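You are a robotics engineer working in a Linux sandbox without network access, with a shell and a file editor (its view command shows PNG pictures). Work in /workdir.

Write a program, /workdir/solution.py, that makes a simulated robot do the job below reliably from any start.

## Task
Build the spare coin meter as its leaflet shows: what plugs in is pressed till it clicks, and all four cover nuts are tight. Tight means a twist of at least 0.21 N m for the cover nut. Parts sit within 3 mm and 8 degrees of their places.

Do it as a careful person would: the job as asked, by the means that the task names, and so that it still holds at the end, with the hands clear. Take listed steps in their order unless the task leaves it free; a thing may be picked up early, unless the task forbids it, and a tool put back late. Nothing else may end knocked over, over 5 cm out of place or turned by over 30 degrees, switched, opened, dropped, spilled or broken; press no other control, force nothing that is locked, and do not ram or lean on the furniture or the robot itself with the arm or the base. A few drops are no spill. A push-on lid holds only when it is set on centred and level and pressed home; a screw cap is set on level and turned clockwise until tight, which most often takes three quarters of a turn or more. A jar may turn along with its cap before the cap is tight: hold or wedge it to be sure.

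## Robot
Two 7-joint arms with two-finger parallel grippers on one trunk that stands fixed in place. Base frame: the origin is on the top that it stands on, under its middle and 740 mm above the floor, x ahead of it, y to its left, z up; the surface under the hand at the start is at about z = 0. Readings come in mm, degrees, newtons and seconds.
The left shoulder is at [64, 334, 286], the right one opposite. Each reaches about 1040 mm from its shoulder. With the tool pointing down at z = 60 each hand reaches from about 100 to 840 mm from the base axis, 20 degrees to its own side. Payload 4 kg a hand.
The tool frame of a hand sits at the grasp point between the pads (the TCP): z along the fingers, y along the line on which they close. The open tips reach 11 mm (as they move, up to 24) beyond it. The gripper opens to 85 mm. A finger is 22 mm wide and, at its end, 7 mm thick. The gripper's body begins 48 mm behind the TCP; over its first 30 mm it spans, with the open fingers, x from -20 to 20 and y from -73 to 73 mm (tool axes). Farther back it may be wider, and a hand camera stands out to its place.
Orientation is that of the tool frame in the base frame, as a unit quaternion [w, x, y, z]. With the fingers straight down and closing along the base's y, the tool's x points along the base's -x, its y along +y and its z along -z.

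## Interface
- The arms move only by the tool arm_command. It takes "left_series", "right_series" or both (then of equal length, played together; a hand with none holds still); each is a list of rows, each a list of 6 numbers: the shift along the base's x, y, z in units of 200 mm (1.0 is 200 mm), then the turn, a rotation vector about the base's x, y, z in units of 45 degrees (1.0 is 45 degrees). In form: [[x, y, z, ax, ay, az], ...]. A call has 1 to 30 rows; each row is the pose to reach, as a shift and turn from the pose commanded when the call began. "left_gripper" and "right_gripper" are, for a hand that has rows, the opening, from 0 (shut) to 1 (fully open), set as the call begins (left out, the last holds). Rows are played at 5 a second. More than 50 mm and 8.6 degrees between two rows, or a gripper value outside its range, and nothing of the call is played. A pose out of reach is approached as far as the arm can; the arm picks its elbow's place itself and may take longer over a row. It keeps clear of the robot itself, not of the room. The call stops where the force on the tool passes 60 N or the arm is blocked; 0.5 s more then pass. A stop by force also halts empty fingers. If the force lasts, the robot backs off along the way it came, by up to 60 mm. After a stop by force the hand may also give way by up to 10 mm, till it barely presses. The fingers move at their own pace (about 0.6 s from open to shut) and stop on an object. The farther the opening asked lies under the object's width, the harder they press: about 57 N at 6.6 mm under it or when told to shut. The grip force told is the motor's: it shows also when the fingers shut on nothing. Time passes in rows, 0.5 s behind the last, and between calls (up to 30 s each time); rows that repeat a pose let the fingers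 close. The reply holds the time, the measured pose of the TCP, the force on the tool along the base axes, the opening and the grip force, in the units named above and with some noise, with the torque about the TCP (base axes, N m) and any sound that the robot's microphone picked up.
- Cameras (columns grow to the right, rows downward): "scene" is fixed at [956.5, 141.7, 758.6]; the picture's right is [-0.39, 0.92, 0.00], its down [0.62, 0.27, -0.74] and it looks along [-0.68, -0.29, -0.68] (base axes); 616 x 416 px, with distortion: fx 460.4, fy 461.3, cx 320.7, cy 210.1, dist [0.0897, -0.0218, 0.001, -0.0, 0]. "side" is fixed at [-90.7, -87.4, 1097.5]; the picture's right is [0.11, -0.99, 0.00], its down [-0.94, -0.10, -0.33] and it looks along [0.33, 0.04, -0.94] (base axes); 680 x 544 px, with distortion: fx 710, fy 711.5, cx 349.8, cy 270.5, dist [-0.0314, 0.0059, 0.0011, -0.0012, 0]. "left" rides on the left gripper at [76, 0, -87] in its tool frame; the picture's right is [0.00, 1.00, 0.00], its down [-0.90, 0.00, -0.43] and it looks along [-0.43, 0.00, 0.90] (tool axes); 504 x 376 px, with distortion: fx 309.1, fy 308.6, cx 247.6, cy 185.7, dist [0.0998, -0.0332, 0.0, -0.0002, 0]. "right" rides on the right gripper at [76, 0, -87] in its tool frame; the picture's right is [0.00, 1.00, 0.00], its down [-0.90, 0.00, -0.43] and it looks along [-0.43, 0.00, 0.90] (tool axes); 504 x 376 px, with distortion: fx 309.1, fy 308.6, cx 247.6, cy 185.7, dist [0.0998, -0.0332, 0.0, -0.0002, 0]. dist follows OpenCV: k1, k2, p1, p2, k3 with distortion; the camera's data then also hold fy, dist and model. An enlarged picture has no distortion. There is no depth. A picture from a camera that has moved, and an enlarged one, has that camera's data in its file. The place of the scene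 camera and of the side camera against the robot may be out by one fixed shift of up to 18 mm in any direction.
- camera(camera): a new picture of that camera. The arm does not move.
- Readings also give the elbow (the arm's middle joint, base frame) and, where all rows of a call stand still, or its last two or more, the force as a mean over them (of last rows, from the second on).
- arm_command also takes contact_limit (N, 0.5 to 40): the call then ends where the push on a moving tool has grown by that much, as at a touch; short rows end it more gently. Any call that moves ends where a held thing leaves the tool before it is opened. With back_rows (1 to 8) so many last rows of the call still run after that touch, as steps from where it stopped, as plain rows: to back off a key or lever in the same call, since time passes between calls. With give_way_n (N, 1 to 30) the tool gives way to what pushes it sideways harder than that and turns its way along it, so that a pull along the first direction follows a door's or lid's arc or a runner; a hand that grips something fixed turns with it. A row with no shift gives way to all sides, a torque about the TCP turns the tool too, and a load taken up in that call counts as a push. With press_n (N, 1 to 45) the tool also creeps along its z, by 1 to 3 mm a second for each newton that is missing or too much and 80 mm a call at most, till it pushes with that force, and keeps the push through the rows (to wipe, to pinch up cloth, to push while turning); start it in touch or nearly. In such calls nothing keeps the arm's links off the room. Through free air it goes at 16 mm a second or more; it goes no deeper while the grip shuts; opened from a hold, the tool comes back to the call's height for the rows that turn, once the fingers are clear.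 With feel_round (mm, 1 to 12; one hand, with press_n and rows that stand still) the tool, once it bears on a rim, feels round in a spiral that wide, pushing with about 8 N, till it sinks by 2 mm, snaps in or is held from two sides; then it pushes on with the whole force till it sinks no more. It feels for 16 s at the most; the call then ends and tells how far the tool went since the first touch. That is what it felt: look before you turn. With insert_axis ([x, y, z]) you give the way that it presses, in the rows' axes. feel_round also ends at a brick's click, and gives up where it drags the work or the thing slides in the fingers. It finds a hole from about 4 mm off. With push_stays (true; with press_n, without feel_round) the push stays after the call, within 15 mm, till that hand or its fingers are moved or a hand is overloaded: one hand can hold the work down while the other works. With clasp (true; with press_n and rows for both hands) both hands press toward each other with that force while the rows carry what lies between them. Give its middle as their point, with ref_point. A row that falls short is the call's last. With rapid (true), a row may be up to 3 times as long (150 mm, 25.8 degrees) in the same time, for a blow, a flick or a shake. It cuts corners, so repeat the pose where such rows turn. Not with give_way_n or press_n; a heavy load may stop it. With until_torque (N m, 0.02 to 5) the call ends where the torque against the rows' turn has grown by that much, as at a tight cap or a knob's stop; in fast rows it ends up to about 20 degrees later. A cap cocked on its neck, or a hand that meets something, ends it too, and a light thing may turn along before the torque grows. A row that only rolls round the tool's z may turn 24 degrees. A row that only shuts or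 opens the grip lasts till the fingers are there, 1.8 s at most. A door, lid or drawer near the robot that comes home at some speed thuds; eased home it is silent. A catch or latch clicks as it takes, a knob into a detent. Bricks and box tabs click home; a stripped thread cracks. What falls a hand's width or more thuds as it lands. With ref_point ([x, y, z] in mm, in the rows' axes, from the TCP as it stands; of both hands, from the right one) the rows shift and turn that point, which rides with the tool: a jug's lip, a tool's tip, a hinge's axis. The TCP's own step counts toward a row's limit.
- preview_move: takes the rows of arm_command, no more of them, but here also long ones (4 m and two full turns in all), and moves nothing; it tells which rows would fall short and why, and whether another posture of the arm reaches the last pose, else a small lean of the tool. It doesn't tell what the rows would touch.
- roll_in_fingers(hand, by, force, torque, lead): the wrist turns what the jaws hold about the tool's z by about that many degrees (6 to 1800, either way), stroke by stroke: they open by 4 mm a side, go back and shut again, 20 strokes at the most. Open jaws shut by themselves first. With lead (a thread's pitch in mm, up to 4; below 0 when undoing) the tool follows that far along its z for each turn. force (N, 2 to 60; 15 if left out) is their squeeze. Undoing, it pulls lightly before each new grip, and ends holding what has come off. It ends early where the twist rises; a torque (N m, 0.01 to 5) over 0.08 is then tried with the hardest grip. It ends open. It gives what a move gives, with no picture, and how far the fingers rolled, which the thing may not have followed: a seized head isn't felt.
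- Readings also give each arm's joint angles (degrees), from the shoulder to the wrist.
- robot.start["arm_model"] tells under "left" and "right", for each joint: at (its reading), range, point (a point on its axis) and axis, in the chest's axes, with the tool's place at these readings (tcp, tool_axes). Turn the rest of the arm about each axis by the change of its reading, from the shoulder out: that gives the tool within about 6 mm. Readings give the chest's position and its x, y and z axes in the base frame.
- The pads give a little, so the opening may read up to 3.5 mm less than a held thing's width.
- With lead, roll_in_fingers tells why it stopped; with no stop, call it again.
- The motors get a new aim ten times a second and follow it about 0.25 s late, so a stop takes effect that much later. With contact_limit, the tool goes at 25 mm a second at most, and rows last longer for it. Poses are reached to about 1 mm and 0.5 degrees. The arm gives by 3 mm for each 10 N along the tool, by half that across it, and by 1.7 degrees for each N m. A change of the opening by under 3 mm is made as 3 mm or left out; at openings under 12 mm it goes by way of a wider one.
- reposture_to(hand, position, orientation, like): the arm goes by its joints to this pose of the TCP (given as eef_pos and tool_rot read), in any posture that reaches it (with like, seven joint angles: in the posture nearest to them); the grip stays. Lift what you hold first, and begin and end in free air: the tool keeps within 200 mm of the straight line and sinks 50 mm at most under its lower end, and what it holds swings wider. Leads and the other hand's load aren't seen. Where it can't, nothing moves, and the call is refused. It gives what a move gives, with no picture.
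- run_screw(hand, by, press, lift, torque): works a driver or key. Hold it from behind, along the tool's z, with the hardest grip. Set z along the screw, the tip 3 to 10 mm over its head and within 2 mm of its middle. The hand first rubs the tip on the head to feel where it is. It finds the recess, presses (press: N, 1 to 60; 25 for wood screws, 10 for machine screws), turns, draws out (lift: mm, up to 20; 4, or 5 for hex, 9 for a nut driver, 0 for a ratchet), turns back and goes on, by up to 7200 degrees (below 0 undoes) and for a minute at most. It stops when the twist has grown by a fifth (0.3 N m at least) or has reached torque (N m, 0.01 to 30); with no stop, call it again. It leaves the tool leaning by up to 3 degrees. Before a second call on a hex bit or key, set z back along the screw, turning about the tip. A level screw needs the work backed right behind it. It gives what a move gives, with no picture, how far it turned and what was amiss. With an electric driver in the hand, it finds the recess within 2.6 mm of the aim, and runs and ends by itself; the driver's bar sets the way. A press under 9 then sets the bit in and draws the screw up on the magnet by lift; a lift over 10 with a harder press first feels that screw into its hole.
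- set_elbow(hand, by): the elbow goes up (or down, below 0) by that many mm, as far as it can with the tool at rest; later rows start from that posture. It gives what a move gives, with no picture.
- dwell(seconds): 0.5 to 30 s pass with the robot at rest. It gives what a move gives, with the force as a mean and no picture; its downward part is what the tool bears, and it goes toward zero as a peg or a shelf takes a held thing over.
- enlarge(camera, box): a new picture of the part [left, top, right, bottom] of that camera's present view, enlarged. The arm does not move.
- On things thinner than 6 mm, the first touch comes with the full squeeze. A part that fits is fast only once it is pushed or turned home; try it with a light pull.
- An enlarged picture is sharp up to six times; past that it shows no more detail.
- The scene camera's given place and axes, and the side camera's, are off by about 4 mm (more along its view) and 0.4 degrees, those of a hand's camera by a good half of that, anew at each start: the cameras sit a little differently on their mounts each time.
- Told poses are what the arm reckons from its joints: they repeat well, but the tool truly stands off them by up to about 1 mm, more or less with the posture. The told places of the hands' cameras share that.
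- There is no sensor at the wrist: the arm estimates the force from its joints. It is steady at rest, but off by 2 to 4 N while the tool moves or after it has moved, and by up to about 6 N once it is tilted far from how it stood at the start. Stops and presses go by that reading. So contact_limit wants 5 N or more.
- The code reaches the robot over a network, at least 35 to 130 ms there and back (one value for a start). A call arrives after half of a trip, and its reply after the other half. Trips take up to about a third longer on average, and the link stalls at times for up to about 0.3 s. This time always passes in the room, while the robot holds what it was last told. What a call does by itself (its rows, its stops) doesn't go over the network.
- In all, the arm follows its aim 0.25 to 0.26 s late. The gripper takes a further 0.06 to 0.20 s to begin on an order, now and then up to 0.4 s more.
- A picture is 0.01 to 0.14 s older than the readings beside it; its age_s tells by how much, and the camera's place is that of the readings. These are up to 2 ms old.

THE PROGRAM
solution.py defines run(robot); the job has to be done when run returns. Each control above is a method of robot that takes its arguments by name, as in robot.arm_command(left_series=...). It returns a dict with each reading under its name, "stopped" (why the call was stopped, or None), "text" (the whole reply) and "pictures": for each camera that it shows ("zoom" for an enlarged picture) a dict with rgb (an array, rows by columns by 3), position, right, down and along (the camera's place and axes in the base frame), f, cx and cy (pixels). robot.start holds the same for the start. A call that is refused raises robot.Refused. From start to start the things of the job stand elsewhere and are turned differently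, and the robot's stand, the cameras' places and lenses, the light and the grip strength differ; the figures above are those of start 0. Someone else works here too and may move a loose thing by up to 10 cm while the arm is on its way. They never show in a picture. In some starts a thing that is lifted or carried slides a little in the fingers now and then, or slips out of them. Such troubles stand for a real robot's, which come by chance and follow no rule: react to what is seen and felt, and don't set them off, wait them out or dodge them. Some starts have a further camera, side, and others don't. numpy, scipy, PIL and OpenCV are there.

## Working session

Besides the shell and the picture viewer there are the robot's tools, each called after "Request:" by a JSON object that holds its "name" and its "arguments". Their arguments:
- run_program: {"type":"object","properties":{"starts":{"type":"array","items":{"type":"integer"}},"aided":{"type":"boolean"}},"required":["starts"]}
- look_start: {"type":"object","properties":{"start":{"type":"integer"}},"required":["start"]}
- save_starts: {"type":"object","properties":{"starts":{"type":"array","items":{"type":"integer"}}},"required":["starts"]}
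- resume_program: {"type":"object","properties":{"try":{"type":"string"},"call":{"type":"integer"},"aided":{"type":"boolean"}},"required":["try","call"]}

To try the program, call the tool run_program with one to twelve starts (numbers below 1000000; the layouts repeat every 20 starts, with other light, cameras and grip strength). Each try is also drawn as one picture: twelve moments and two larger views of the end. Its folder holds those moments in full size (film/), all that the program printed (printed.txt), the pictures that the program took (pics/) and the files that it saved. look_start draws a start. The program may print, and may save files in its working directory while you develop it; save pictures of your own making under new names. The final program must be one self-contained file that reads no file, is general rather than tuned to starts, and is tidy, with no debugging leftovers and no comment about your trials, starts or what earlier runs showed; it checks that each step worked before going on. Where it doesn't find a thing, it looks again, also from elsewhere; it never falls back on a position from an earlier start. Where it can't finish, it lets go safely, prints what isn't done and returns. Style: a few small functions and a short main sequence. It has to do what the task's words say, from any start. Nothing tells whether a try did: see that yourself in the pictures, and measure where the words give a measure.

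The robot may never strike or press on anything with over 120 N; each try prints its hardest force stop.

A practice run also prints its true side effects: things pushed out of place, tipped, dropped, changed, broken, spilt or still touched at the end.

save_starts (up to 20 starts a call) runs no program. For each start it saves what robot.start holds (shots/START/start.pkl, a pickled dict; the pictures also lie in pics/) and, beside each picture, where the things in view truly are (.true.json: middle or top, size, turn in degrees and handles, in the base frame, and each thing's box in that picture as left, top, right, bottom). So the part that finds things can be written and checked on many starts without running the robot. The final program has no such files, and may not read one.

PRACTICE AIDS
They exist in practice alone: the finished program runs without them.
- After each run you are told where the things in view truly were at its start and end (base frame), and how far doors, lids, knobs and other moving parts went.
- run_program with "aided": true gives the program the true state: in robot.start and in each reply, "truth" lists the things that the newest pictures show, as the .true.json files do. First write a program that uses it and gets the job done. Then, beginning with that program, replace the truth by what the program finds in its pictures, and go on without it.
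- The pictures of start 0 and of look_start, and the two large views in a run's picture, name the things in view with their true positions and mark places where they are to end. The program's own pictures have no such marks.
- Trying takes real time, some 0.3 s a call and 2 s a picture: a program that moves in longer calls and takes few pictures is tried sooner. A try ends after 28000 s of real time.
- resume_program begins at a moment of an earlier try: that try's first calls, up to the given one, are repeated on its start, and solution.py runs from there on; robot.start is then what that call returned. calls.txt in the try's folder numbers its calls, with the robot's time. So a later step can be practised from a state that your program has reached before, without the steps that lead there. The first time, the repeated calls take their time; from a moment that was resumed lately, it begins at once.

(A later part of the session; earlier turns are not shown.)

```bash
cd /workdir && ls . src dev && wc -l src/*.py && cat mk.sh
```

```text
.:
dev
mk.sh
pics
runs
shots
solution.py
src
start0

dev:
big0.pkl
big1.pkl
bundle.py
c1.py
c2.py
dv.py
e_d2.py
e_data.py
e_geo.py
e_lib.py
e_m1.py
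e_m2.py
e_m3.py
e_q.py
e_t.py
f1.py
f2.py
f3.py
g1.py
g2.pkl
g2.py
g2m.py
g3.pkl
g3.py
g4.pkl
g4.py
g5.pkl
g5.py
g5m.py
grip.py
h1.pkl
h1.py
h1m.py
k1.py
k10.py
k2.py
k3.py
k4.py
k5.py
k6.py
k7.py
k8.py
k9.py
lib0.py
m.png
m2.png
mont.py
motion0.py
mounts0.pkl
mounts1.pkl
par.sh
pr.sh
showdata.py
showgeo.py
showlog.py
tab.py

src:
10_geometry.py
20_shapes.py
30_parts.py
40_vision.py
50_arm.py
   70 src/10_geometry.py
  179 src/20_shapes.py
   51 src/30_parts.py
  197 src/40_vision.py
  172 src/50_arm.py
  669 total
#!/bin/bash
cd /workdir
cat src/*.py "$@" > solution.py
```

```bash
cd /workdir && cat src/10_geometry.py src/20_shapes.py src/30_parts.py
```

```text
import functools
import itertools

import cv2
import numpy as np
from scipy.ndimage import maximum_filter1d
from scipy.spatial.transform import Rotation

X, Y, Z = np.eye(3)


class Trouble(Exception):
    """A step did not work out."""


# ---------------------------------------------------------------- geometry (mm, degrees, 4 x 4 poses)

def unit(v):
    return v / (np.linalg.norm(v, axis=-1, keepdims=True) + 1e-12)


def shift(x=0.0, y=0.0, z=0.0):
    T = np.eye(4)
    T[:3, 3] = x, y, z
    return T


def turn(axis, degrees=1.0):
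    T = np.eye(4)
    T[:3, :3] = Rotation.from_rotvec(np.multiply(axis, degrees), degrees=True).as_matrix()
    return T


def rotation_vector(T):
    return Rotation.from_matrix(T[:3, :3]).as_rotvec(degrees=True)


def angle(a, b):
    return np.degrees(np.arccos(np.clip(np.sum(unit(a) * unit(b), -1), -1, 1)))


def swing(a, b):
    """The least turn that takes direction a to direction b."""
    return turn(unit(np.cross(a, b)), angle(a, b))


def heading(v):
    return np.degrees(np.arctan2(v[1], v[0]))


def wrap(degrees):
    return (degrees + 180) % 360 - 180


def inverse(T):
    return np.linalg.inv(T)


def carry(T, points):
    return points @ T[:3, :3].T + T[:3, 3]


def at(T, point):
    """The orientation of T at another place."""
    return shift(*(point - T[:3, 3])) @ T


def mismatch(A, B):
    """Distance and angle between two poses."""
    return np.linalg.norm(A[:3, 3] - B[:3, 3]), np.linalg.norm(rotation_vector(inverse(A) @ B))


# ---------------------------------------------------------------- shapes

class Shape:
    """A rigid thing: solids (boxes, cylinders, tubes) that hide and block, and points along its edges."""

    def __init__(self, frames=(), sizes=(), edges=(), kinds=()):
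        self.frames = np.reshape(frames, (-1, 4, 4))   # pose of each solid
        self.sizes = np.reshape(sizes, (-1, 6))        # half sizes, half sizes of the bore, is it round
        self.edges = np.reshape(edges, (-1, 4, 3))     # point, tangent, normals of the two faces
        self.kinds = np.reshape(kinds, (-1, 2))        # fillet radius, does it show only as an outline

    def __add__(self, other):
        return Shape(*(np.concatenate([getattr(self, key), getattr(other, key)]) for key in ("frames", "sizes", "edges", "kinds")))

    def middle(self):
        return (self.edges[:, 0].min(0) + self.edges[:, 0].max(0)) / 2

    def moved(self, T):
        edges = self.edges @ T[:3, :3].T
        edges[:, 0] += T[:3, 3]
        return Shape(T @ self.frames, self.sizes, edges, self.kinds)

    def near(self, points, margin):
        """Only the solids within the margin of the box round these points."""
        reach = np.einsum("mij,mj->mi", np.abs(self.frames[:, :3, :3]), self.sizes[:, :3]) + margin
        middle = self.frames[:, :3, 3]
        keep = ((middle + reach > points.min(0)) & (middle - reach < points.max(0))).all(1)
        return Shape(self.frames[keep], self.sizes[keep])

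    def local(self, points):
        return (points - self.frames[:, None, :3, 3]) @ self.frames[:, :3, :3]

    def corners(self, bore=False):
        """For each solid, the corners of it or of its bore."""
        ring = np.array([turn(Z, a)[:2, 0] for a in range(5, 360, 20)])
        p = np.where(self.sizes[:, None, 5:] > 0, ring, np.sign(ring)) * self.sizes[:, None, 3 * bore:3 * bore + 2]
        p = np.hstack([np.dstack([p, 0 * p[..., 0] + end * self.sizes[:, 2:3]]) for end in (-1, 1)])
        return p @ self.frames[:, :3, :3].transpose(0, 2, 1) + self.frames[:, None, :3, 3]

    def skin(self):
        """Points all over the solids."""
        found = []
        for frame, size in zip(self.frames, self.sizes):
            axes = [np.linspace(-1, 1, int(np.clip(half / 1.5, 2, 11)) + 1) for half in size[:3]]
            p = np.stack(np.meshgrid(*axes), -1).reshape(-1, 3)
            p = p[np.abs(p).max(1) == 1]
            if size[5]:
                p[:, :2] = unit(p[:, :2]) * np.abs(p[:, :2]).max(1, keepdims=True)
            found.append(carry(frame, p * size[:3]))
        return np.concatenate(found)

    def distance(self, points):
        """How far each point is from the nearest solid, up to 30 mm; below 0 inside one."""
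        solids = self.near(points, 30)
        p, size = np.abs(solids.local(points)), solids.sizes[:, None]
        across = np.where(size[..., 5:] > 0, np.hypot(p[..., :1], p[..., 1:2]), p[..., :2])
        bore = np.where(size[..., 3] > 0, (size[..., 3:5] - across).min(-1), -np.inf)
        gap = np.maximum(np.maximum((across - size[..., :2]).max(-1), p[..., 2] - size[..., 2]), bore)
        return gap.min(0, initial=30)

    def hides(self, points, eye):
        """Which points a solid hides from the eye."""
        solids = self.near(np.vstack([points, eye]), 0)
        p, size = solids.local(points), solids.sizes[:, None]
        ray = unit(solids.local(eye[None]) - p) + 1e-9

        def span(half):
            ends = np.stack([(-half - p) / ray, (half - p) / ray])
            low, high = ends.min(0), ends.max(0)
            a, b = (ray[..., :2] ** 2).sum(-1), (p * ray)[..., :2].sum(-1)
            root = np.sqrt(np.maximum(b * b - a * ((p[..., :2] ** 2).sum(-1) - half[..., 0] ** 2), 0))
            is_round = size[..., 5] > 0
            return (np.maximum(low[..., 2], np.where(is_round, (-b - root) / a, low[..., :2].max(-1))),
                    np.minimum(high[..., 2], np.where(is_round, (root - b) / a, high[..., :2].min(-1))))

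        enter, leave = span(size[..., :3] - 0.25)
        bore_in, bore_out = span(np.concatenate([size[..., 3:5] + 0.25, size[..., 2:3]], -1))
        enter = np.maximum(enter, 0)
        through_bore = (size[..., 3] > 0) & (bore_in <= enter) & (bore_out >= leave)
        return ((leave > enter) & ~through_bore).any(0)

    def outline(self, eye):
        """Points and tangents of the edges that face the eye, and which edges these are."""
        point, tangent, n1, n2 = self.edges.transpose(1, 0, 2)
        fillet, smooth = self.kinds.T
        sight = unit(eye - point)
        front1, front2 = (n1 * sight).sum(1) > 0, (n2 * sight).sum(1) > 0
        side = unit(np.cross(tangent, sight))
        side *= np.sign((side * (n1 + n2)).sum(1, keepdims=True))
        bulge = np.where((front1 != front2)[:, None], side, unit(n1 + n2)) - (n1 + n2)
        keep = (front1 != front2) | (front1 & (smooth == 0))
        return (point + fillet[:, None] * bulge)[keep], tangent[keep], keep


def loft(*levels, x=0.0, y=0.0, fillet=0.0, step=2.0):
    """A shape from its cross sections, (x size, y size, z) or (diameter, z): up the outside, then down a bore."""
    is_round = len(levels[0]) == 2
    rings = np.array([(level[0] / 2, level[-2] / 2, level[-1]) for level in levels])
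    profile = np.vstack([rings[0] * Z, rings, rings[-1] * Z])
    count = 4 * int(np.clip(rings[:, 0].max() * 1.6 / step, 4, 12)) if is_round else 4
    outs = [turn(Z, 360 * k / count)[:3, 0] for k in range(count)]
    edges, kinds, frames, sizes = [], [], [], []

    def normal(i, k):
        rise, out = profile[i + 1] - profile[i], outs[k % count]
        return unit(out * rise[2] - Z * (rise[:2] @ out[:2] ** 2))

    def corner(i, k):
        out = outs[k % count] + outs[(k + 1) % count]
        return ((unit(out) if is_round else out) + Z) * profile[i]

    def add(a, b, n1, n2, smooth=False):
        n = max(1, round((np.linalg.norm(b - a) - 2 * fillet) / step))
        if smooth or abs(n1 @ n2) < 0.99 or len(levels) == 1:
            a, b = a + unit(b - a) * fillet, b - unit(b - a) * fillet
            edges.extend((a + (b - a) * (j + 0.5) / n, unit(b - a), n1, n2) for j in range(n))
            kinds.extend([(0, 1) if smooth else (fillet, 0)] * n)

    for k, i in itertools.product(range(count), range(1, len(profile) - 1)):
        add(corner(i, k - 1), corner(i, k), normal(i - 1, k), normal(i, k))
        if profile[i + 1, 2] > profile[i, 2]:
            add(corner(i, k), corner(i + 1, k), normal(i, k), normal(i, k + 1), is_round)
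    bore = rings[-1, :2] * (rings[-1, 2] < rings[:, 2].max())
    for low, high in zip(rings, rings[1:]):
        if high[2] > low[2]:
            frames.append(shift(z=(low[2] + high[2]) / 2))
            sizes.append([*(np.minimum(low, high)[:2] - 0.2 * fillet), (high[2] - low[2]) / 2, *bore, is_round])
    return Shape(frames, sizes, edges, kinds).moved(shift(x, y))


def block(x_size, y_size, bottom, top, **more):
    return loft((x_size, y_size, bottom), (x_size, y_size, top), **more)


def rod(diameter, bottom, top, **more):
    return loft((diameter, bottom), (diameter, top), **more)


def wire(*corners, step=2.0):
    """Sharp edges from corner to corner, and their mirror images in x and y."""
    edges = []
    for signs in itertools.product((1, -1), (1, -1), (1,)):
        for a, b in zip(np.multiply(corners, signs), np.multiply(corners[1:], signs)):
            n = max(1, round(np.linalg.norm(b - a) / step))
            edges.extend((a + (b - a) * (j + 0.5) / n, unit(b - a), Z, -Z) for j in range(n))
    return Shape(edges=edges, kinds=np.zeros((len(edges), 2)))


def union(shapes):
    return sum(shapes, Shape())
class Relief:
    """How high things stand at each millimetre of the table, with a margin round them."""
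    CORNER = np.array([-400, -900])

    def __init__(self, shape, margin):
        heights = np.zeros((1800, 1500), np.float32)
        for frame, outer, bore in sorted(zip(shape.frames, shape.corners(), shape.corners(True)), key=lambda solid: solid[1][:, 2].max()):
            rings = (outer, bore) if frame[2, 2] > 0.99 and np.ptp(bore[:, 0]) > 10 else (outer,)
            cv2.fillPoly(heights, [cv2.convexHull(self.cells(ring)) for ring in rings], outer[:, 2].max())
        self.heights = cv2.dilate(heights, disc(margin) if margin < 8 else np.ones((2 * margin + 1,) * 2))

    def cells(self, points):
        return np.clip(np.rint(points[:, :2] - self.CORNER), 0, (1499, 1799)).astype(np.int32)

    def under(self, points):
        return self.heights[tuple(self.cells(points).T[::-1])]

    def gap(self, points):
        """How far these points could sink before one of them touches."""
        return (points[:, 2] - self.under(points)).min()


def disc(radius):
    return cv2.getStructuringElement(cv2.MORPH_ELLIPSE, (2 * round(radius) + 1,) * 2)




# ---------------------------------------------------------------- the meter, as its leaflet shows it

def collar(x_size, y_size, wall, bottom, top, chamfer=0, **more):
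    a, b = x_size - 2 * wall, y_size - 2 * wall
    mouth = [(a + 2 * chamfer, b + 2 * chamfer, top)] * (chamfer > 0) + [(a, b, top - chamfer)]
    return loft((x_size, y_size, bottom), (x_size, y_size, top), *mouth, (a, b, bottom), **more)


def module(body, plug, top):
    """A plug-in module: a body on a chamfered plug."""
    (a, b, height), (pa, pb, length) = body, plug
    return block(a, b, length, height, fillet=1.4) + loft((pa - 3, pb - 3, 0), (pa, pb, 1.5), (pa, pb, length)) + top


STUDS = [(x, y) for x in (-87, 87) for y in (-97, 97)]
PINS = [(-68, -43), (68, -43), (-68, 43)]

LEAFLET = union(block(15, 420, -3, 0, x=x, step=20) for x in np.arange(7.5, 300, 15)).moved(shift(137) @ turn(Y, -62))
ROBOT = union([rod(96, 0, 300, x=60, y=330), rod(96, 0, 300, x=60, y=-330), rod(100, 0, 400), block(100, 60, 0, 110, x=50)])

SHAPES = {
    "bench": block(313, 240, 0, 9, x=-33.5, y=260, step=5) + block(313, 260, 0, 9, x=-35, y=-275, step=5) + Shape(LEAFLET.frames, LEAFLET.sizes),
    "case": union([
        loft((200, 220, 0), (200, 220, 49), (191.8, 211.8, 49), (191.8, 211.8, 5), step=5), Shape(shift(z=2.5), (98, 108, 2.5, 0, 0, 0)),
        *(rod(18, 5, 48.7, x=x, y=y, step=3) + rod(5.5, 48.7, 66.7, x=x, y=y, step=3) for x, y in STUDS),
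        *(rod(9.2, 5, 13, x=x, y=y + 52) for x, y in PINS + [(68, 43)]), *(rod(4, 13, 22, x=x, y=y + 52) for x, y in PINS),
        collar(48, 32, 3, 5, 16.8, x=-50, y=-28, step=3), collar(29.3, 19.3, 4.5, 5, 14.7, x=22, y=-28, step=3),
        collar(118.3, 48, 3.1, 5, 14.7, y=-77.9, step=3)]),
    "board": union([
        block(150, 100, 0, 1.6, step=3), *(loft((6.2, 1.6), x=x, y=y) for x, y in PINS),
        collar(26, 32, 3.75, 1.6, 9.7, 1.2, x=-48, y=-16), collar(34, 24, 3.75, 1.6, 9.7, 1.2, x=48, y=-16),
        collar(50, 22, 3.75, 1.6, 9.7, 1.2, y=32), loft((20, 1.6), (20, 9.7), (14.7, 9.7), (12.4, 8.5), (12.4, 1.6), x=-48, y=28),
        block(30, 26, 1.6, 25.4, y=-14, fillet=0.6), block(15, 29, 1.6, 26.2, y=-14, fillet=1.5),
        rod(10.5, 1.6, 40, x=50, y=30), rod(5.5, 40, 51, x=50, y=30)]),
    "cover": union([
        block(200, 220, 0, 3, step=5), *(loft((7, 3), x=x, y=y) for x, y in STUDS), loft((47.2, 17.2, 3), y=84),
        loft((14.3, 3), x=50, y=82), loft((38, 14.2, 3), x=-50, y=-28), block(59, 13, 3, 21.7, y=4, fillet=1.5)]),
    "timer": module((32, 22, 30), (26, 16, 7), loft((26, 16, 30))),
    "relay": module((24, 30, 30), (18, 24, 7), loft((18, 24, 30))),
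    "fuse": loft((18, 7), (18, 25.3), (12, 27)) + loft((9.3, 0), (11.9, 1.3), (11.9, 7)),
    "display": module((52, 22, 30), (42, 14, 7), loft((46, 16, 30))),
    "sensor": module((28, 16, 27), (20, 10, 9), block(24, 3.5, 27, 28.4)),
    "chute": loft((37, 21, 0), (40, 24, 1.5), (40, 24, 35.5)) + loft((40, 16, 35.5), (40, 16, 38), (36, 12, 38), (32, 8, 35.8)),
    "token box": collar(110, 40, 3, 4.3, 40) + block(6, 34, 4.3, 40) + block(110, 40, 0, 4.3),
    "nut": rod(15.7, 0, 4.3) + loft((27.7, 4.3), (27.7, 13.2), (27, 14), (8.2, 14), (6.6, 13)) + loft((7, 0)).moved(turn(X, 180)),
    "mouthpiece": (block(37, 11, 0, 4.8) + loft((48, 22, 4.8), (48, 22, 17), (36, 10, 17), (30, 3.7, 13.8))
                   + wire((18, 5, 17), (18, 11, 17), (15, 11, 13.8), (15, 11, 17), (15, 5, 17))),
    "cap": rod(23.8, 0, 15.4, fillet=1.8) + loft((7, 0)).moved(turn(X, 180)),
}
```

```bash
cd /workdir && cat src/40_vision.py src/50_arm.py
```

```text
# ---------------------------------------------------------------- seeing

class View:
    """An undistorted picture, its camera's pose, and what of the hand stands in front of it."""

    def __init__(self, picture, mount, blind):
        self.told = np.eye(4)
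        self.told[:3] = np.transpose([picture[k] for k in ("right", "down", "along", "position")])
        self.pose, self.blind = self.told @ mount, blind
        self.f, self.centre = picture["f"], np.array([picture["cx"], picture["cy"]])
        self.rgb = picture["rgb"]
        self.size = np.array(self.rgb.shape[1::-1])

    def slopes(self):
        fine, broad = (cv2.GaussianBlur(self.rgb.astype(np.float32), (0, 0), blur) for blur in (0.9, 5))
        return [cv2.Sobel(fine, -1, *order, scale=1 / 8) / (broad + 25) for order in ((1, 0), (0, 1))]

    @property
    def eye(self):
        return self.pose[:3, 3]

    def project(self, points):
        """Pixels of the points, and the pixels per mm there."""
        p = (points - self.eye) @ self.pose[:3, :3]
        scale = self.f / np.maximum(p[..., 2], 1)
        return p[..., :2] * scale[..., None] + self.centre, scale

    def sees(self, points, others):
        pixels = self.project(points)[0]
        seen = ((pixels > 3) & (pixels < self.size - 4)).all(1)
        if seen.any():
            seen[seen] = ~(self.blind + others).hides(points[seen], self.eye)
        return seen

    def uncovered(self, shape):
        """The mask of the pixels that neither the hand nor this shape takes up."""
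        mask = np.ones(self.size[::-1], np.uint8)
        for corners in self.project((self.blind + shape).corners())[0]:
            cv2.fillConvexPoly(mask, cv2.convexHull(np.rint(corners).astype(np.int32)), 0)
        return cv2.erode(mask, disc(3))

    def match(self, points, tangents, reach):
        """For each point of an edge: the picture's edge nearby, as a direction, a distance along it and a weight."""
        pixels, scale = self.project(points)
        along = unit(self.project(points + tangents)[0] - pixels)
        across = along[:, ::-1] * (1, -1)
        span = int(reach * scale.mean() + 2.5)
        steps = np.arange(-span, span + 1)
        grid = (pixels[:, None] + steps[:, None] * across[:, None]).astype(np.float32)
        gx, gy = (cv2.remap(g, grid, None, cv2.INTER_LINEAR) for g in self.slopes)
        crossing, running = (np.linalg.norm(gx * d[:, :1, None] + gy * d[:, 1:, None], axis=2) for d in (across, along))
        before, here, after = crossing[:, :-2], crossing[:, 1:-1], crossing[:, 2:]
        strength = np.maximum(here - 2.5 * running[:, 1:-1], 0) * (here >= before) * (here > after)
        offset = (steps[1:-1] + 0.5 * (after - before) / np.maximum(2 * here - before - after, 1e-6) * (strength > 0))
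        offset = offset / scale[:, None]
        weight = strength ** 2 / (strength ** 2 + 0.015 ** 2)
        best = np.argmax(weight * strength ** 0.15 * np.exp(-2 * (offset / (reach + 1 / scale.mean())) ** 2), 1)
        rows = np.arange(len(points))
        direction = unit(np.cross(tangents, points - self.eye))
        direction *= np.sign(((direction @ self.pose[:3, :2]) * across).sum(1, keepdims=True))
        return direction, offset[rows, best], weight[rows, best]

    def ways(self, points, tangents):
        """Which of 12 directions the edges take in the picture."""
        return np.rint(heading((self.project(points + tangents)[0] - self.project(points)[0]).T) / 15).astype(int) % 12

    def edge_maps(self, pixel):
        """How clearly an edge runs through each place, for 12 directions, in pixels of the given size."""
        gx, gy = self.slopes
        xx, xy, yy = ((a * b).sum(2) for a, b in ((gx, gx), (gx, gy), (gy, gy)))
        maps = []
        for a in np.radians(np.arange(12) * 15):
            running = xx * np.cos(a) ** 2 + xy * np.sin(2 * a) + yy * np.sin(a) ** 2
            strength = np.maximum(np.sqrt(np.abs(xx + yy - running)) - 2.5 * np.sqrt(np.abs(running)), 0)
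            clear = cv2.blur((strength ** 2 / (strength ** 2 + 0.015 ** 2)).astype(np.float32), (2, 2))
            clear = cv2.GaussianBlur(cv2.dilate(clear, disc(pixel / 2)), (0, 0), 0.3 * pixel)
            maps.append(cv2.resize(clear, None, fx=1 / pixel, fy=1 / pixel, interpolation=cv2.INTER_AREA))
        return np.array(maps)


PLAN = np.stack(np.meshgrid(np.arange(-90, 690, 1.5), np.arange(690, -600, -1.5), [0]), -1)[:, :, 0]


def from_above(views, z, covering=Shape()):
    """One view from straight above, put together as if everything lay at the height z, and where it shows anything."""
    layers = []
    for view in views:
        pixels = view.project(PLAN + z * Z)[0].astype(np.float32)
        layers.append(cv2.remap(view.rgb, pixels, None, cv2.INTER_LINEAR).astype(np.int16))
        layers[-1][cv2.remap(view.uncovered(covering), pixels, None, cv2.INTER_NEAREST) == 0] = 999
    layers = np.sort(layers, 0)
    count = (layers[..., :1] < 999).sum(0, keepdims=True)
    median = sum(np.take_along_axis(layers, k, 0)[0] for k in (np.maximum(count - 1, 0) // 2, count // 2)) / 2
    picture = dict(rgb=np.minimum(median, 255).astype(np.uint8), right=X, down=-Y, along=-Z, position=PLAN[0, 0] + 1e7 * Z, f=1e7 / 1.5, cx=0, cy=0)
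    return View(picture, np.eye(4), Shape()), count[0, ..., 0]


def visible_edges(shape, T, view, others):
    """The shape cut down to the edges that this view can show."""
    placed = shape.moved(T)
    points, tangents, keep = placed.outline(view.eye)
    keep[keep] = view.sees(points, placed + others) & (angle(tangents, points - view.eye) % 165 > 15)
    return Shape(edges=shape.edges[keep], kinds=shape.kinds[keep])


def edge_equations(edges, T, view, reach):
    """Weighted equations for the small move of the shape (turn about its origin, shift) that the view asks for."""
    points, tangents, _ = edges.moved(T).outline(view.eye)
    if len(points) == 0:
        return np.zeros((0, 6)), np.zeros(0), np.zeros(0)
    direction, offset, weight = view.match(points, tangents, reach)
    tolerance = max(0.4 * reach, 0.8 / view.project(T[:3, 3])[1])
    weight = weight / (1 + (offset / tolerance) ** 4)
    return np.hstack([np.cross(points - T[:3, 3], direction) * np.pi / 180, direction]), offset, weight


def nudge(T, step):
    return at(turn(step[:3]) @ T, T[:3, 3] + step[3:])


def fit(shape, T, views, others=Shape(), reaches=(4, 2.5, 1.5, 0.8), stiffness=np.zeros((6, 6))):
    """Moves the shape onto the edges in the views. Gives its pose, the share of its edges found, and their number."""
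    moved = np.zeros(6)
    for reach in reaches:
        seen = [visible_edges(shape, T, view, others) for view in views]
        for _ in range(3):
            J, offset, weight = map(np.concatenate, zip(*(edge_equations(e, T, v, reach) for e, v in zip(seen, views))))
            step = np.linalg.solve((J.T * weight) @ J + stiffness + 0.2 * np.eye(6), J.T @ (weight * offset) - stiffness @ moved)
            T, moved = nudge(T, step), moved + step
    return T, weight.sum() / (len(weight) + 10), len(weight)


def lattice(span, cell):
    return np.stack(np.meshgrid(*(np.arange(-(s // cell), s // cell + 1) * cell for s in span)), -1).reshape(-1, 3)


def capture(shape, T, views, others=Shape(), span=(6, 6, 6), cell=1.2):
    """Shifts the shape, within the span, to where most of its edges lie on edges of the views."""
    moves, score = lattice(span, cell), 0
    for view in views:
        points, tangents, _ = visible_edges(shape, T, view, others).moved(T).outline(view.eye)
        if len(points):
            every, pixel = 1 + len(points) // 300, cell * view.project(points)[1].mean()
            maps = view.edge_maps(pixel)
            u, v = np.clip((view.project(points[::every] + moves[:, None])[0] + 0.5) / pixel, 0, np.array(maps.shape[:0:-1]) - 1).astype(int).T
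            score = score + every * maps[view.ways(points, tangents)[::every, None], v, u].sum(0)
    return shift(*moves[np.argmax(score - 1e-3 * np.linalg.norm(moves, axis=1))]) @ T


def sphere(count):
    """Directions spread evenly over a sphere."""
    z = 1 - (2 * np.arange(count) + 1) / count
    a = np.arange(count) * np.pi * (3 - 5 ** 0.5)
    return np.stack([np.sqrt(1 - z * z) * np.cos(a), np.sqrt(1 - z * z) * np.sin(a), z], 1)


SIGHTS = np.vstack([Z, sphere(250)])


@functools.cache
def aspect(shape, sight):
    """Some points and tangents of the edges that show from far off in one of the SIGHTS."""
    eye = shape.middle + 2000 * SIGHTS[sight]
    points, tangents, _ = shape.outline(eye)
    shown = ~shape.hides(points, eye) & (angle(tangents, SIGHTS[sight]) % 165 > 15)
    every = 1 + len(shape.edges) // 400
    return points[shown][::every], tangents[shown][::every]


def search(shape, turns, middle, span, views, cell=1.5, count=8):
    """The likeliest poses of the shape with one of these orientations and its middle within the span of that place."""
    moves, tables = lattice(span, cell), []
    for view in views:
        centre, scale = view.project(middle)
        lookup = np.rint((view.project(middle + moves)[0] - centre) / (scale * cell)).astype(int)
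        u, v = np.abs(lookup).max(0)
        maps = np.pad(100 * view.edge_maps(scale * cell) - 45, ((0, 0), (v, v), (u, u))).astype(np.int16)
        windows = np.lib.stride_tricks.sliding_window_view(maps, (2 * v + 1, 2 * u + 1), (1, 2))
        tables.append((view, scale * cell, windows, (lookup + (u, v)) @ (1, 2 * u + 1)))
    found = []
    for R in turns:
        T, score = at(R, middle) @ shift(*-shape.middle), 0
        for view, pixel, windows, lookup in tables:
            points, tangents = aspect(shape, np.argmax(SIGHTS @ ((view.eye - middle) @ R[:3, :3])))
            points, tangents = carry(T, points), carry(R, tangents)
            u, v = np.clip((view.project(points)[0] + 0.5) / pixel, 0, np.array(windows.shape[2:0:-1]) - 1).astype(int).T
            score = score + windows[view.ways(points, tangents), v, u].sum(0, dtype=np.int16).ravel()[lookup].astype(int)
        score[shape.edges[:, 0].dot(T[2, :3]).min() + T[2, 3] + moves[:, 2] < -4] = -10 ** 6
        found.append((score.max(), shift(*moves[score.argmax()]) @ T))
    best = []
    for _, T in sorted(found, key=lambda pair: -pair[0]):
        if len(best) < count and all(mismatch(T, other)[0] > 6 or mismatch(T, other)[1] > 25 for other in best):
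            best.append(T)
    return best


# ---------------------------------------------------------------- the arms

DOWN = turn(X, 180)                                              # tool pointing down, its camera on the +x side
CAMERA = shift(76, 0, -86) @ turn(Y, -25.52) @ turn(Z, 90)       # a hand camera in its tool's frame
WRIST = 310                                                      # from the wrist's centre to the TCP
OPEN = 85


def tip_depth(width):
    """How far the finger tips reach beyond the TCP."""
    return np.sqrt(57.15 ** 2 - (width / 2 - 4.9) ** 2) - 32.3


@functools.cache
def hand_shape(width, camera=True):
    tip = tip_depth(width)
    parts = [block(22, 7, tip - 37.5, tip, y=side * (width / 2 + 3.5), step=3) for side in (-1, 1)]
    parts += [block(15, 7, tip - 45, tip - 6.5, y=side * (width / 2 + 10.5), step=4) for side in (-1, 1)]
    parts += [block(32, width + 70, tip - 56, tip - 42, step=8), block(39, 0.6 * width + 104, tip - 72, tip - 56, step=8),
              block(40, 0.3 * width + 128, -100, tip - 72, step=10), rod(80, -160, -98, step=10),
              rod(94, -WRIST, -160, step=20), block(26, 40, -123, -83, x=-42, step=8)]
    if camera:
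        parts += [block(38, 26, -26, 1, step=8).moved(CAMERA), block(36, 16, -128, -105, x=55, step=8)]
    return union(parts)


@functools.cache
def hand_skin(width):
    return hand_shape(width).skin()


def rows_to(start, poses):
    """The rows of arm_command that lead through these poses."""
    rows, last = [], np.zeros(3)
    for T in poses:
        v = rotation_vector(T @ inverse(start))
        last = min((v + k * 360 * unit(v) for k in (-1, 0, 1)), key=lambda w: np.linalg.norm(w - last))
        rows.append([*((T[:3, 3] - start[:3, 3]) / 200).tolist(), *(last / 45).tolist()])
    return rows


def straight(A, B, step=45.0):
    """Poses along the straight way from A to B."""
    distance, degrees = mismatch(A, B)
    count = int(max(distance / step, degrees / 8)) + 1
    v = rotation_vector(B @ inverse(A))
    return [at(turn(v, k / count) @ A, A[:3, 3] + (B[:3, 3] - A[:3, 3]) * k / count) for k in range(1, count + 1)]


class Arm:
    def __init__(self, robot, name):
        self.robot, self.name, self.reply = robot, name, robot.start
        self.side = 1 if name == "left" else -1
        self.shoulder = np.array([60.0, 330 * self.side, 286])
        self.mount = np.eye(4)

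    def read(self, key):
        return self.reply[f"{self.name}_{key}"]

    @property
    def tool(self):
        T = shift(*self.read("eef_pos"))
        T[:3, :3] = Rotation.from_quat(np.roll(self.read("tool_rot"), -1)).as_matrix()
        return T

    def posture(self, T):
        """A tool pose as the wrist's bearing and radius, the TCP's height, two leans and the twist."""
        wrist = carry(T, -WRIST * Z) - self.shoulder
        local = turn(Z, -heading(wrist)) @ T
        lean = swing(-Z, local[:3, 2])
        twist = heading((inverse(lean @ DOWN) @ local)[:3, 0])
        return np.array([heading(wrist), np.hypot(*wrist[:2]), T[2, 3], *rotation_vector(lean)[:2], twist])

    def pose(self, bearing, radius, height, lean_x=0, lean_y=0, twist=0):
        T = turn(Z, bearing) @ turn([lean_x, lean_y, 0]) @ DOWN @ turn(Z, twist)
        x, y, _ = self.shoulder + radius * turn(Z, bearing)[:3, 0] + WRIST * T[:3, 2]
        return shift(x, y, height) @ T

    def reaches(self, T):
        bearing, radius, *_, twist = self.posture(T)
        stretch = np.linalg.norm(carry(T, -WRIST * Z) - self.shoulder)
        return 250 < stretch < 722 and radius > 150 and abs(twist) < 160 and -88 < bearing * self.side < 120

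    def route(self, T, start=None):
        """Poses that swing the arm round its shoulder to T, without winding the wrist through its end stop."""
        a, b = self.posture(self.tool if start is None else start), self.posture(T)
        if start is None:
            joints = self.read("joint angles")
            wound = (joints[4] + joints[6]) * self.side
            a[5] = wound + wrap(a[5] - wound)
        for count in itertools.count(1):
            poses = [self.pose(*(a + (b - a) * k / count)) for k in range(count + 1)]
            if all(distance < 47 and degrees < 8.2 for distance, degrees in map(mismatch, poses, poses[1:])):
                return poses[1:]

    def play(self, poses, width=None, **options):
        """Moves through the poses. Gives the reason if the move was stopped."""
        if width is not None:
            options[f"{self.name}_gripper"] = float(width) / OPEN
        for first in range(0, len(poses), 30):
            rows = rows_to(self.tool, poses[first:first + 30])
            self.reply = self.robot.arm_command(**{f"{self.name}_series": rows}, **options)
            if self.reply["stopped"]:
                return self.reply["stopped"]

    def way_to(self, T, room, load):
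        """Poses that lead to T, well over everything in the room."""
        body = np.vstack([hand_skin(OPEN), *(shape.skin() for shape in load)])
        way = [self.tool, *self.route(T)]
        lifts = maximum_filter1d([max(0, 15 - room.gap(carry(P, body))) for P in way], 3)
        way = [self.tool, *(shift(z=lift) @ P for lift, P in zip(lifts, way)), T]
        return [P for A, B in zip(way, way[1:]) if max(mismatch(A, B)) > 0.1 for P in straight(A, B)] + [T]

    def can_follow(self, poses):
        rows = rows_to(self.tool, poses[::-1 - len(poses) // 30][::-1])
        return "fall short" not in self.robot.preview_move(**{f"{self.name}_series": rows})["text"]

    def unwind(self):
        """Rises and brings the arm back into its plain posture."""
        self.play(straight(self.tool, shift(z=max(0, 380 - self.tool[2, 3])) @ self.tool))
        bearing = np.clip(self.posture(self.tool)[0], -60, 60)
        T = self.pose(bearing, 330, 380)
        self.reply = self.robot.reposture_to(hand=self.name, position=T[:3, 3].tolist(), like=[-self.side * bearing, 20, 0, 80, 0, 80, 0],
                                             orientation=np.roll(Rotation.from_matrix(T[:3, :3]).as_quat(), 1).tolist())

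    def travel(self, T, room, *load):
        way = self.way_to(T, room, load)
        if not self.can_follow(way):
            print("UNWIND", self.name, self.posture(T).round(), self.read("joint angles"))
            self.unwind()
            way = self.way_to(T, room, load)
            if not self.can_follow(way):
                raise Trouble(f"the {self.name} arm cannot get there")
        stopped = self.play(way)
        if stopped:
            raise Trouble(stopped)

    def viewpoint(self, target, bearing, slant, distance, leeway):
        """The easiest tool pose that has the camera there, seen from the target, and the target in its picture."""
        outward = turn(Z, self.side * max(-65, self.side * heading(target - self.shoulder)))
        sight = -(outward @ turn(Z, bearing) @ turn(Y, slant))[:3, 2]
        camera = outward @ DOWN @ CAMERA
        seen = sight @ camera[:3, :3]
        seen = np.append(np.clip(seen[:2] / seen[2], (-leeway, -0.7 * leeway), (leeway, -0.05)), 1)
        return at(swing(camera[:3, :3] @ seen, sight) @ camera, target - distance * sight) @ inverse(CAMERA)

    def viewpoints(self, target, size, room, bearings=(-100, 0, 100)):
        """Free tool poses that show so many mm round the target from about these bearings."""
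        distance = 190 + 0.45 * size
        for bearing in bearings:
            for farther, outer in sorted(itertools.product(range(9), range(-2, 6)), key=lambda pair: pair[0] + abs(pair[1])):
                T = self.viewpoint(target, bearing * (1 - outer / 8), (28 if bearing else 20) + 4 * outer, distance + 20 * farther,
                                   0.6 - size / 2 / distance)
                if self.reaches(T) and room.gap(carry(T, hand_skin(OPEN))) > 15:
                    yield T
                    break

    def picture(self, target=None, size=None):
        """A view from where the hand is: all of it, or enlarged to show so many mm round the target."""
        lens = self.robot.start["pictures"][self.name]
        full = np.array(lens["rgb"].shape[1::-1])
        low, high = full * 0, full
        if target is not None:
            p = carry(inverse(self.tool @ CAMERA @ self.mount), target)
            bend = 1 + lens["dist"][0] * (p[:2] @ p[:2]) / p[2] ** 2
            half = np.clip(size / 2 * lens["f"] / p[2] / full[1], 1 / 12, 1 / 2) * full
            middle = np.clip(p[:2] / p[2] * lens["f"] * bend + (lens["cx"], lens["cy"]), half, full - half)
            low, high = middle - half, middle + half
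        reply = self.robot.enlarge(camera=self.name, box=[round(v) for v in (*low, *high)])
        return View(reply["pictures"]["zoom"], self.mount, hand_shape(round(self.read("width")), False).moved(self.tool))
```

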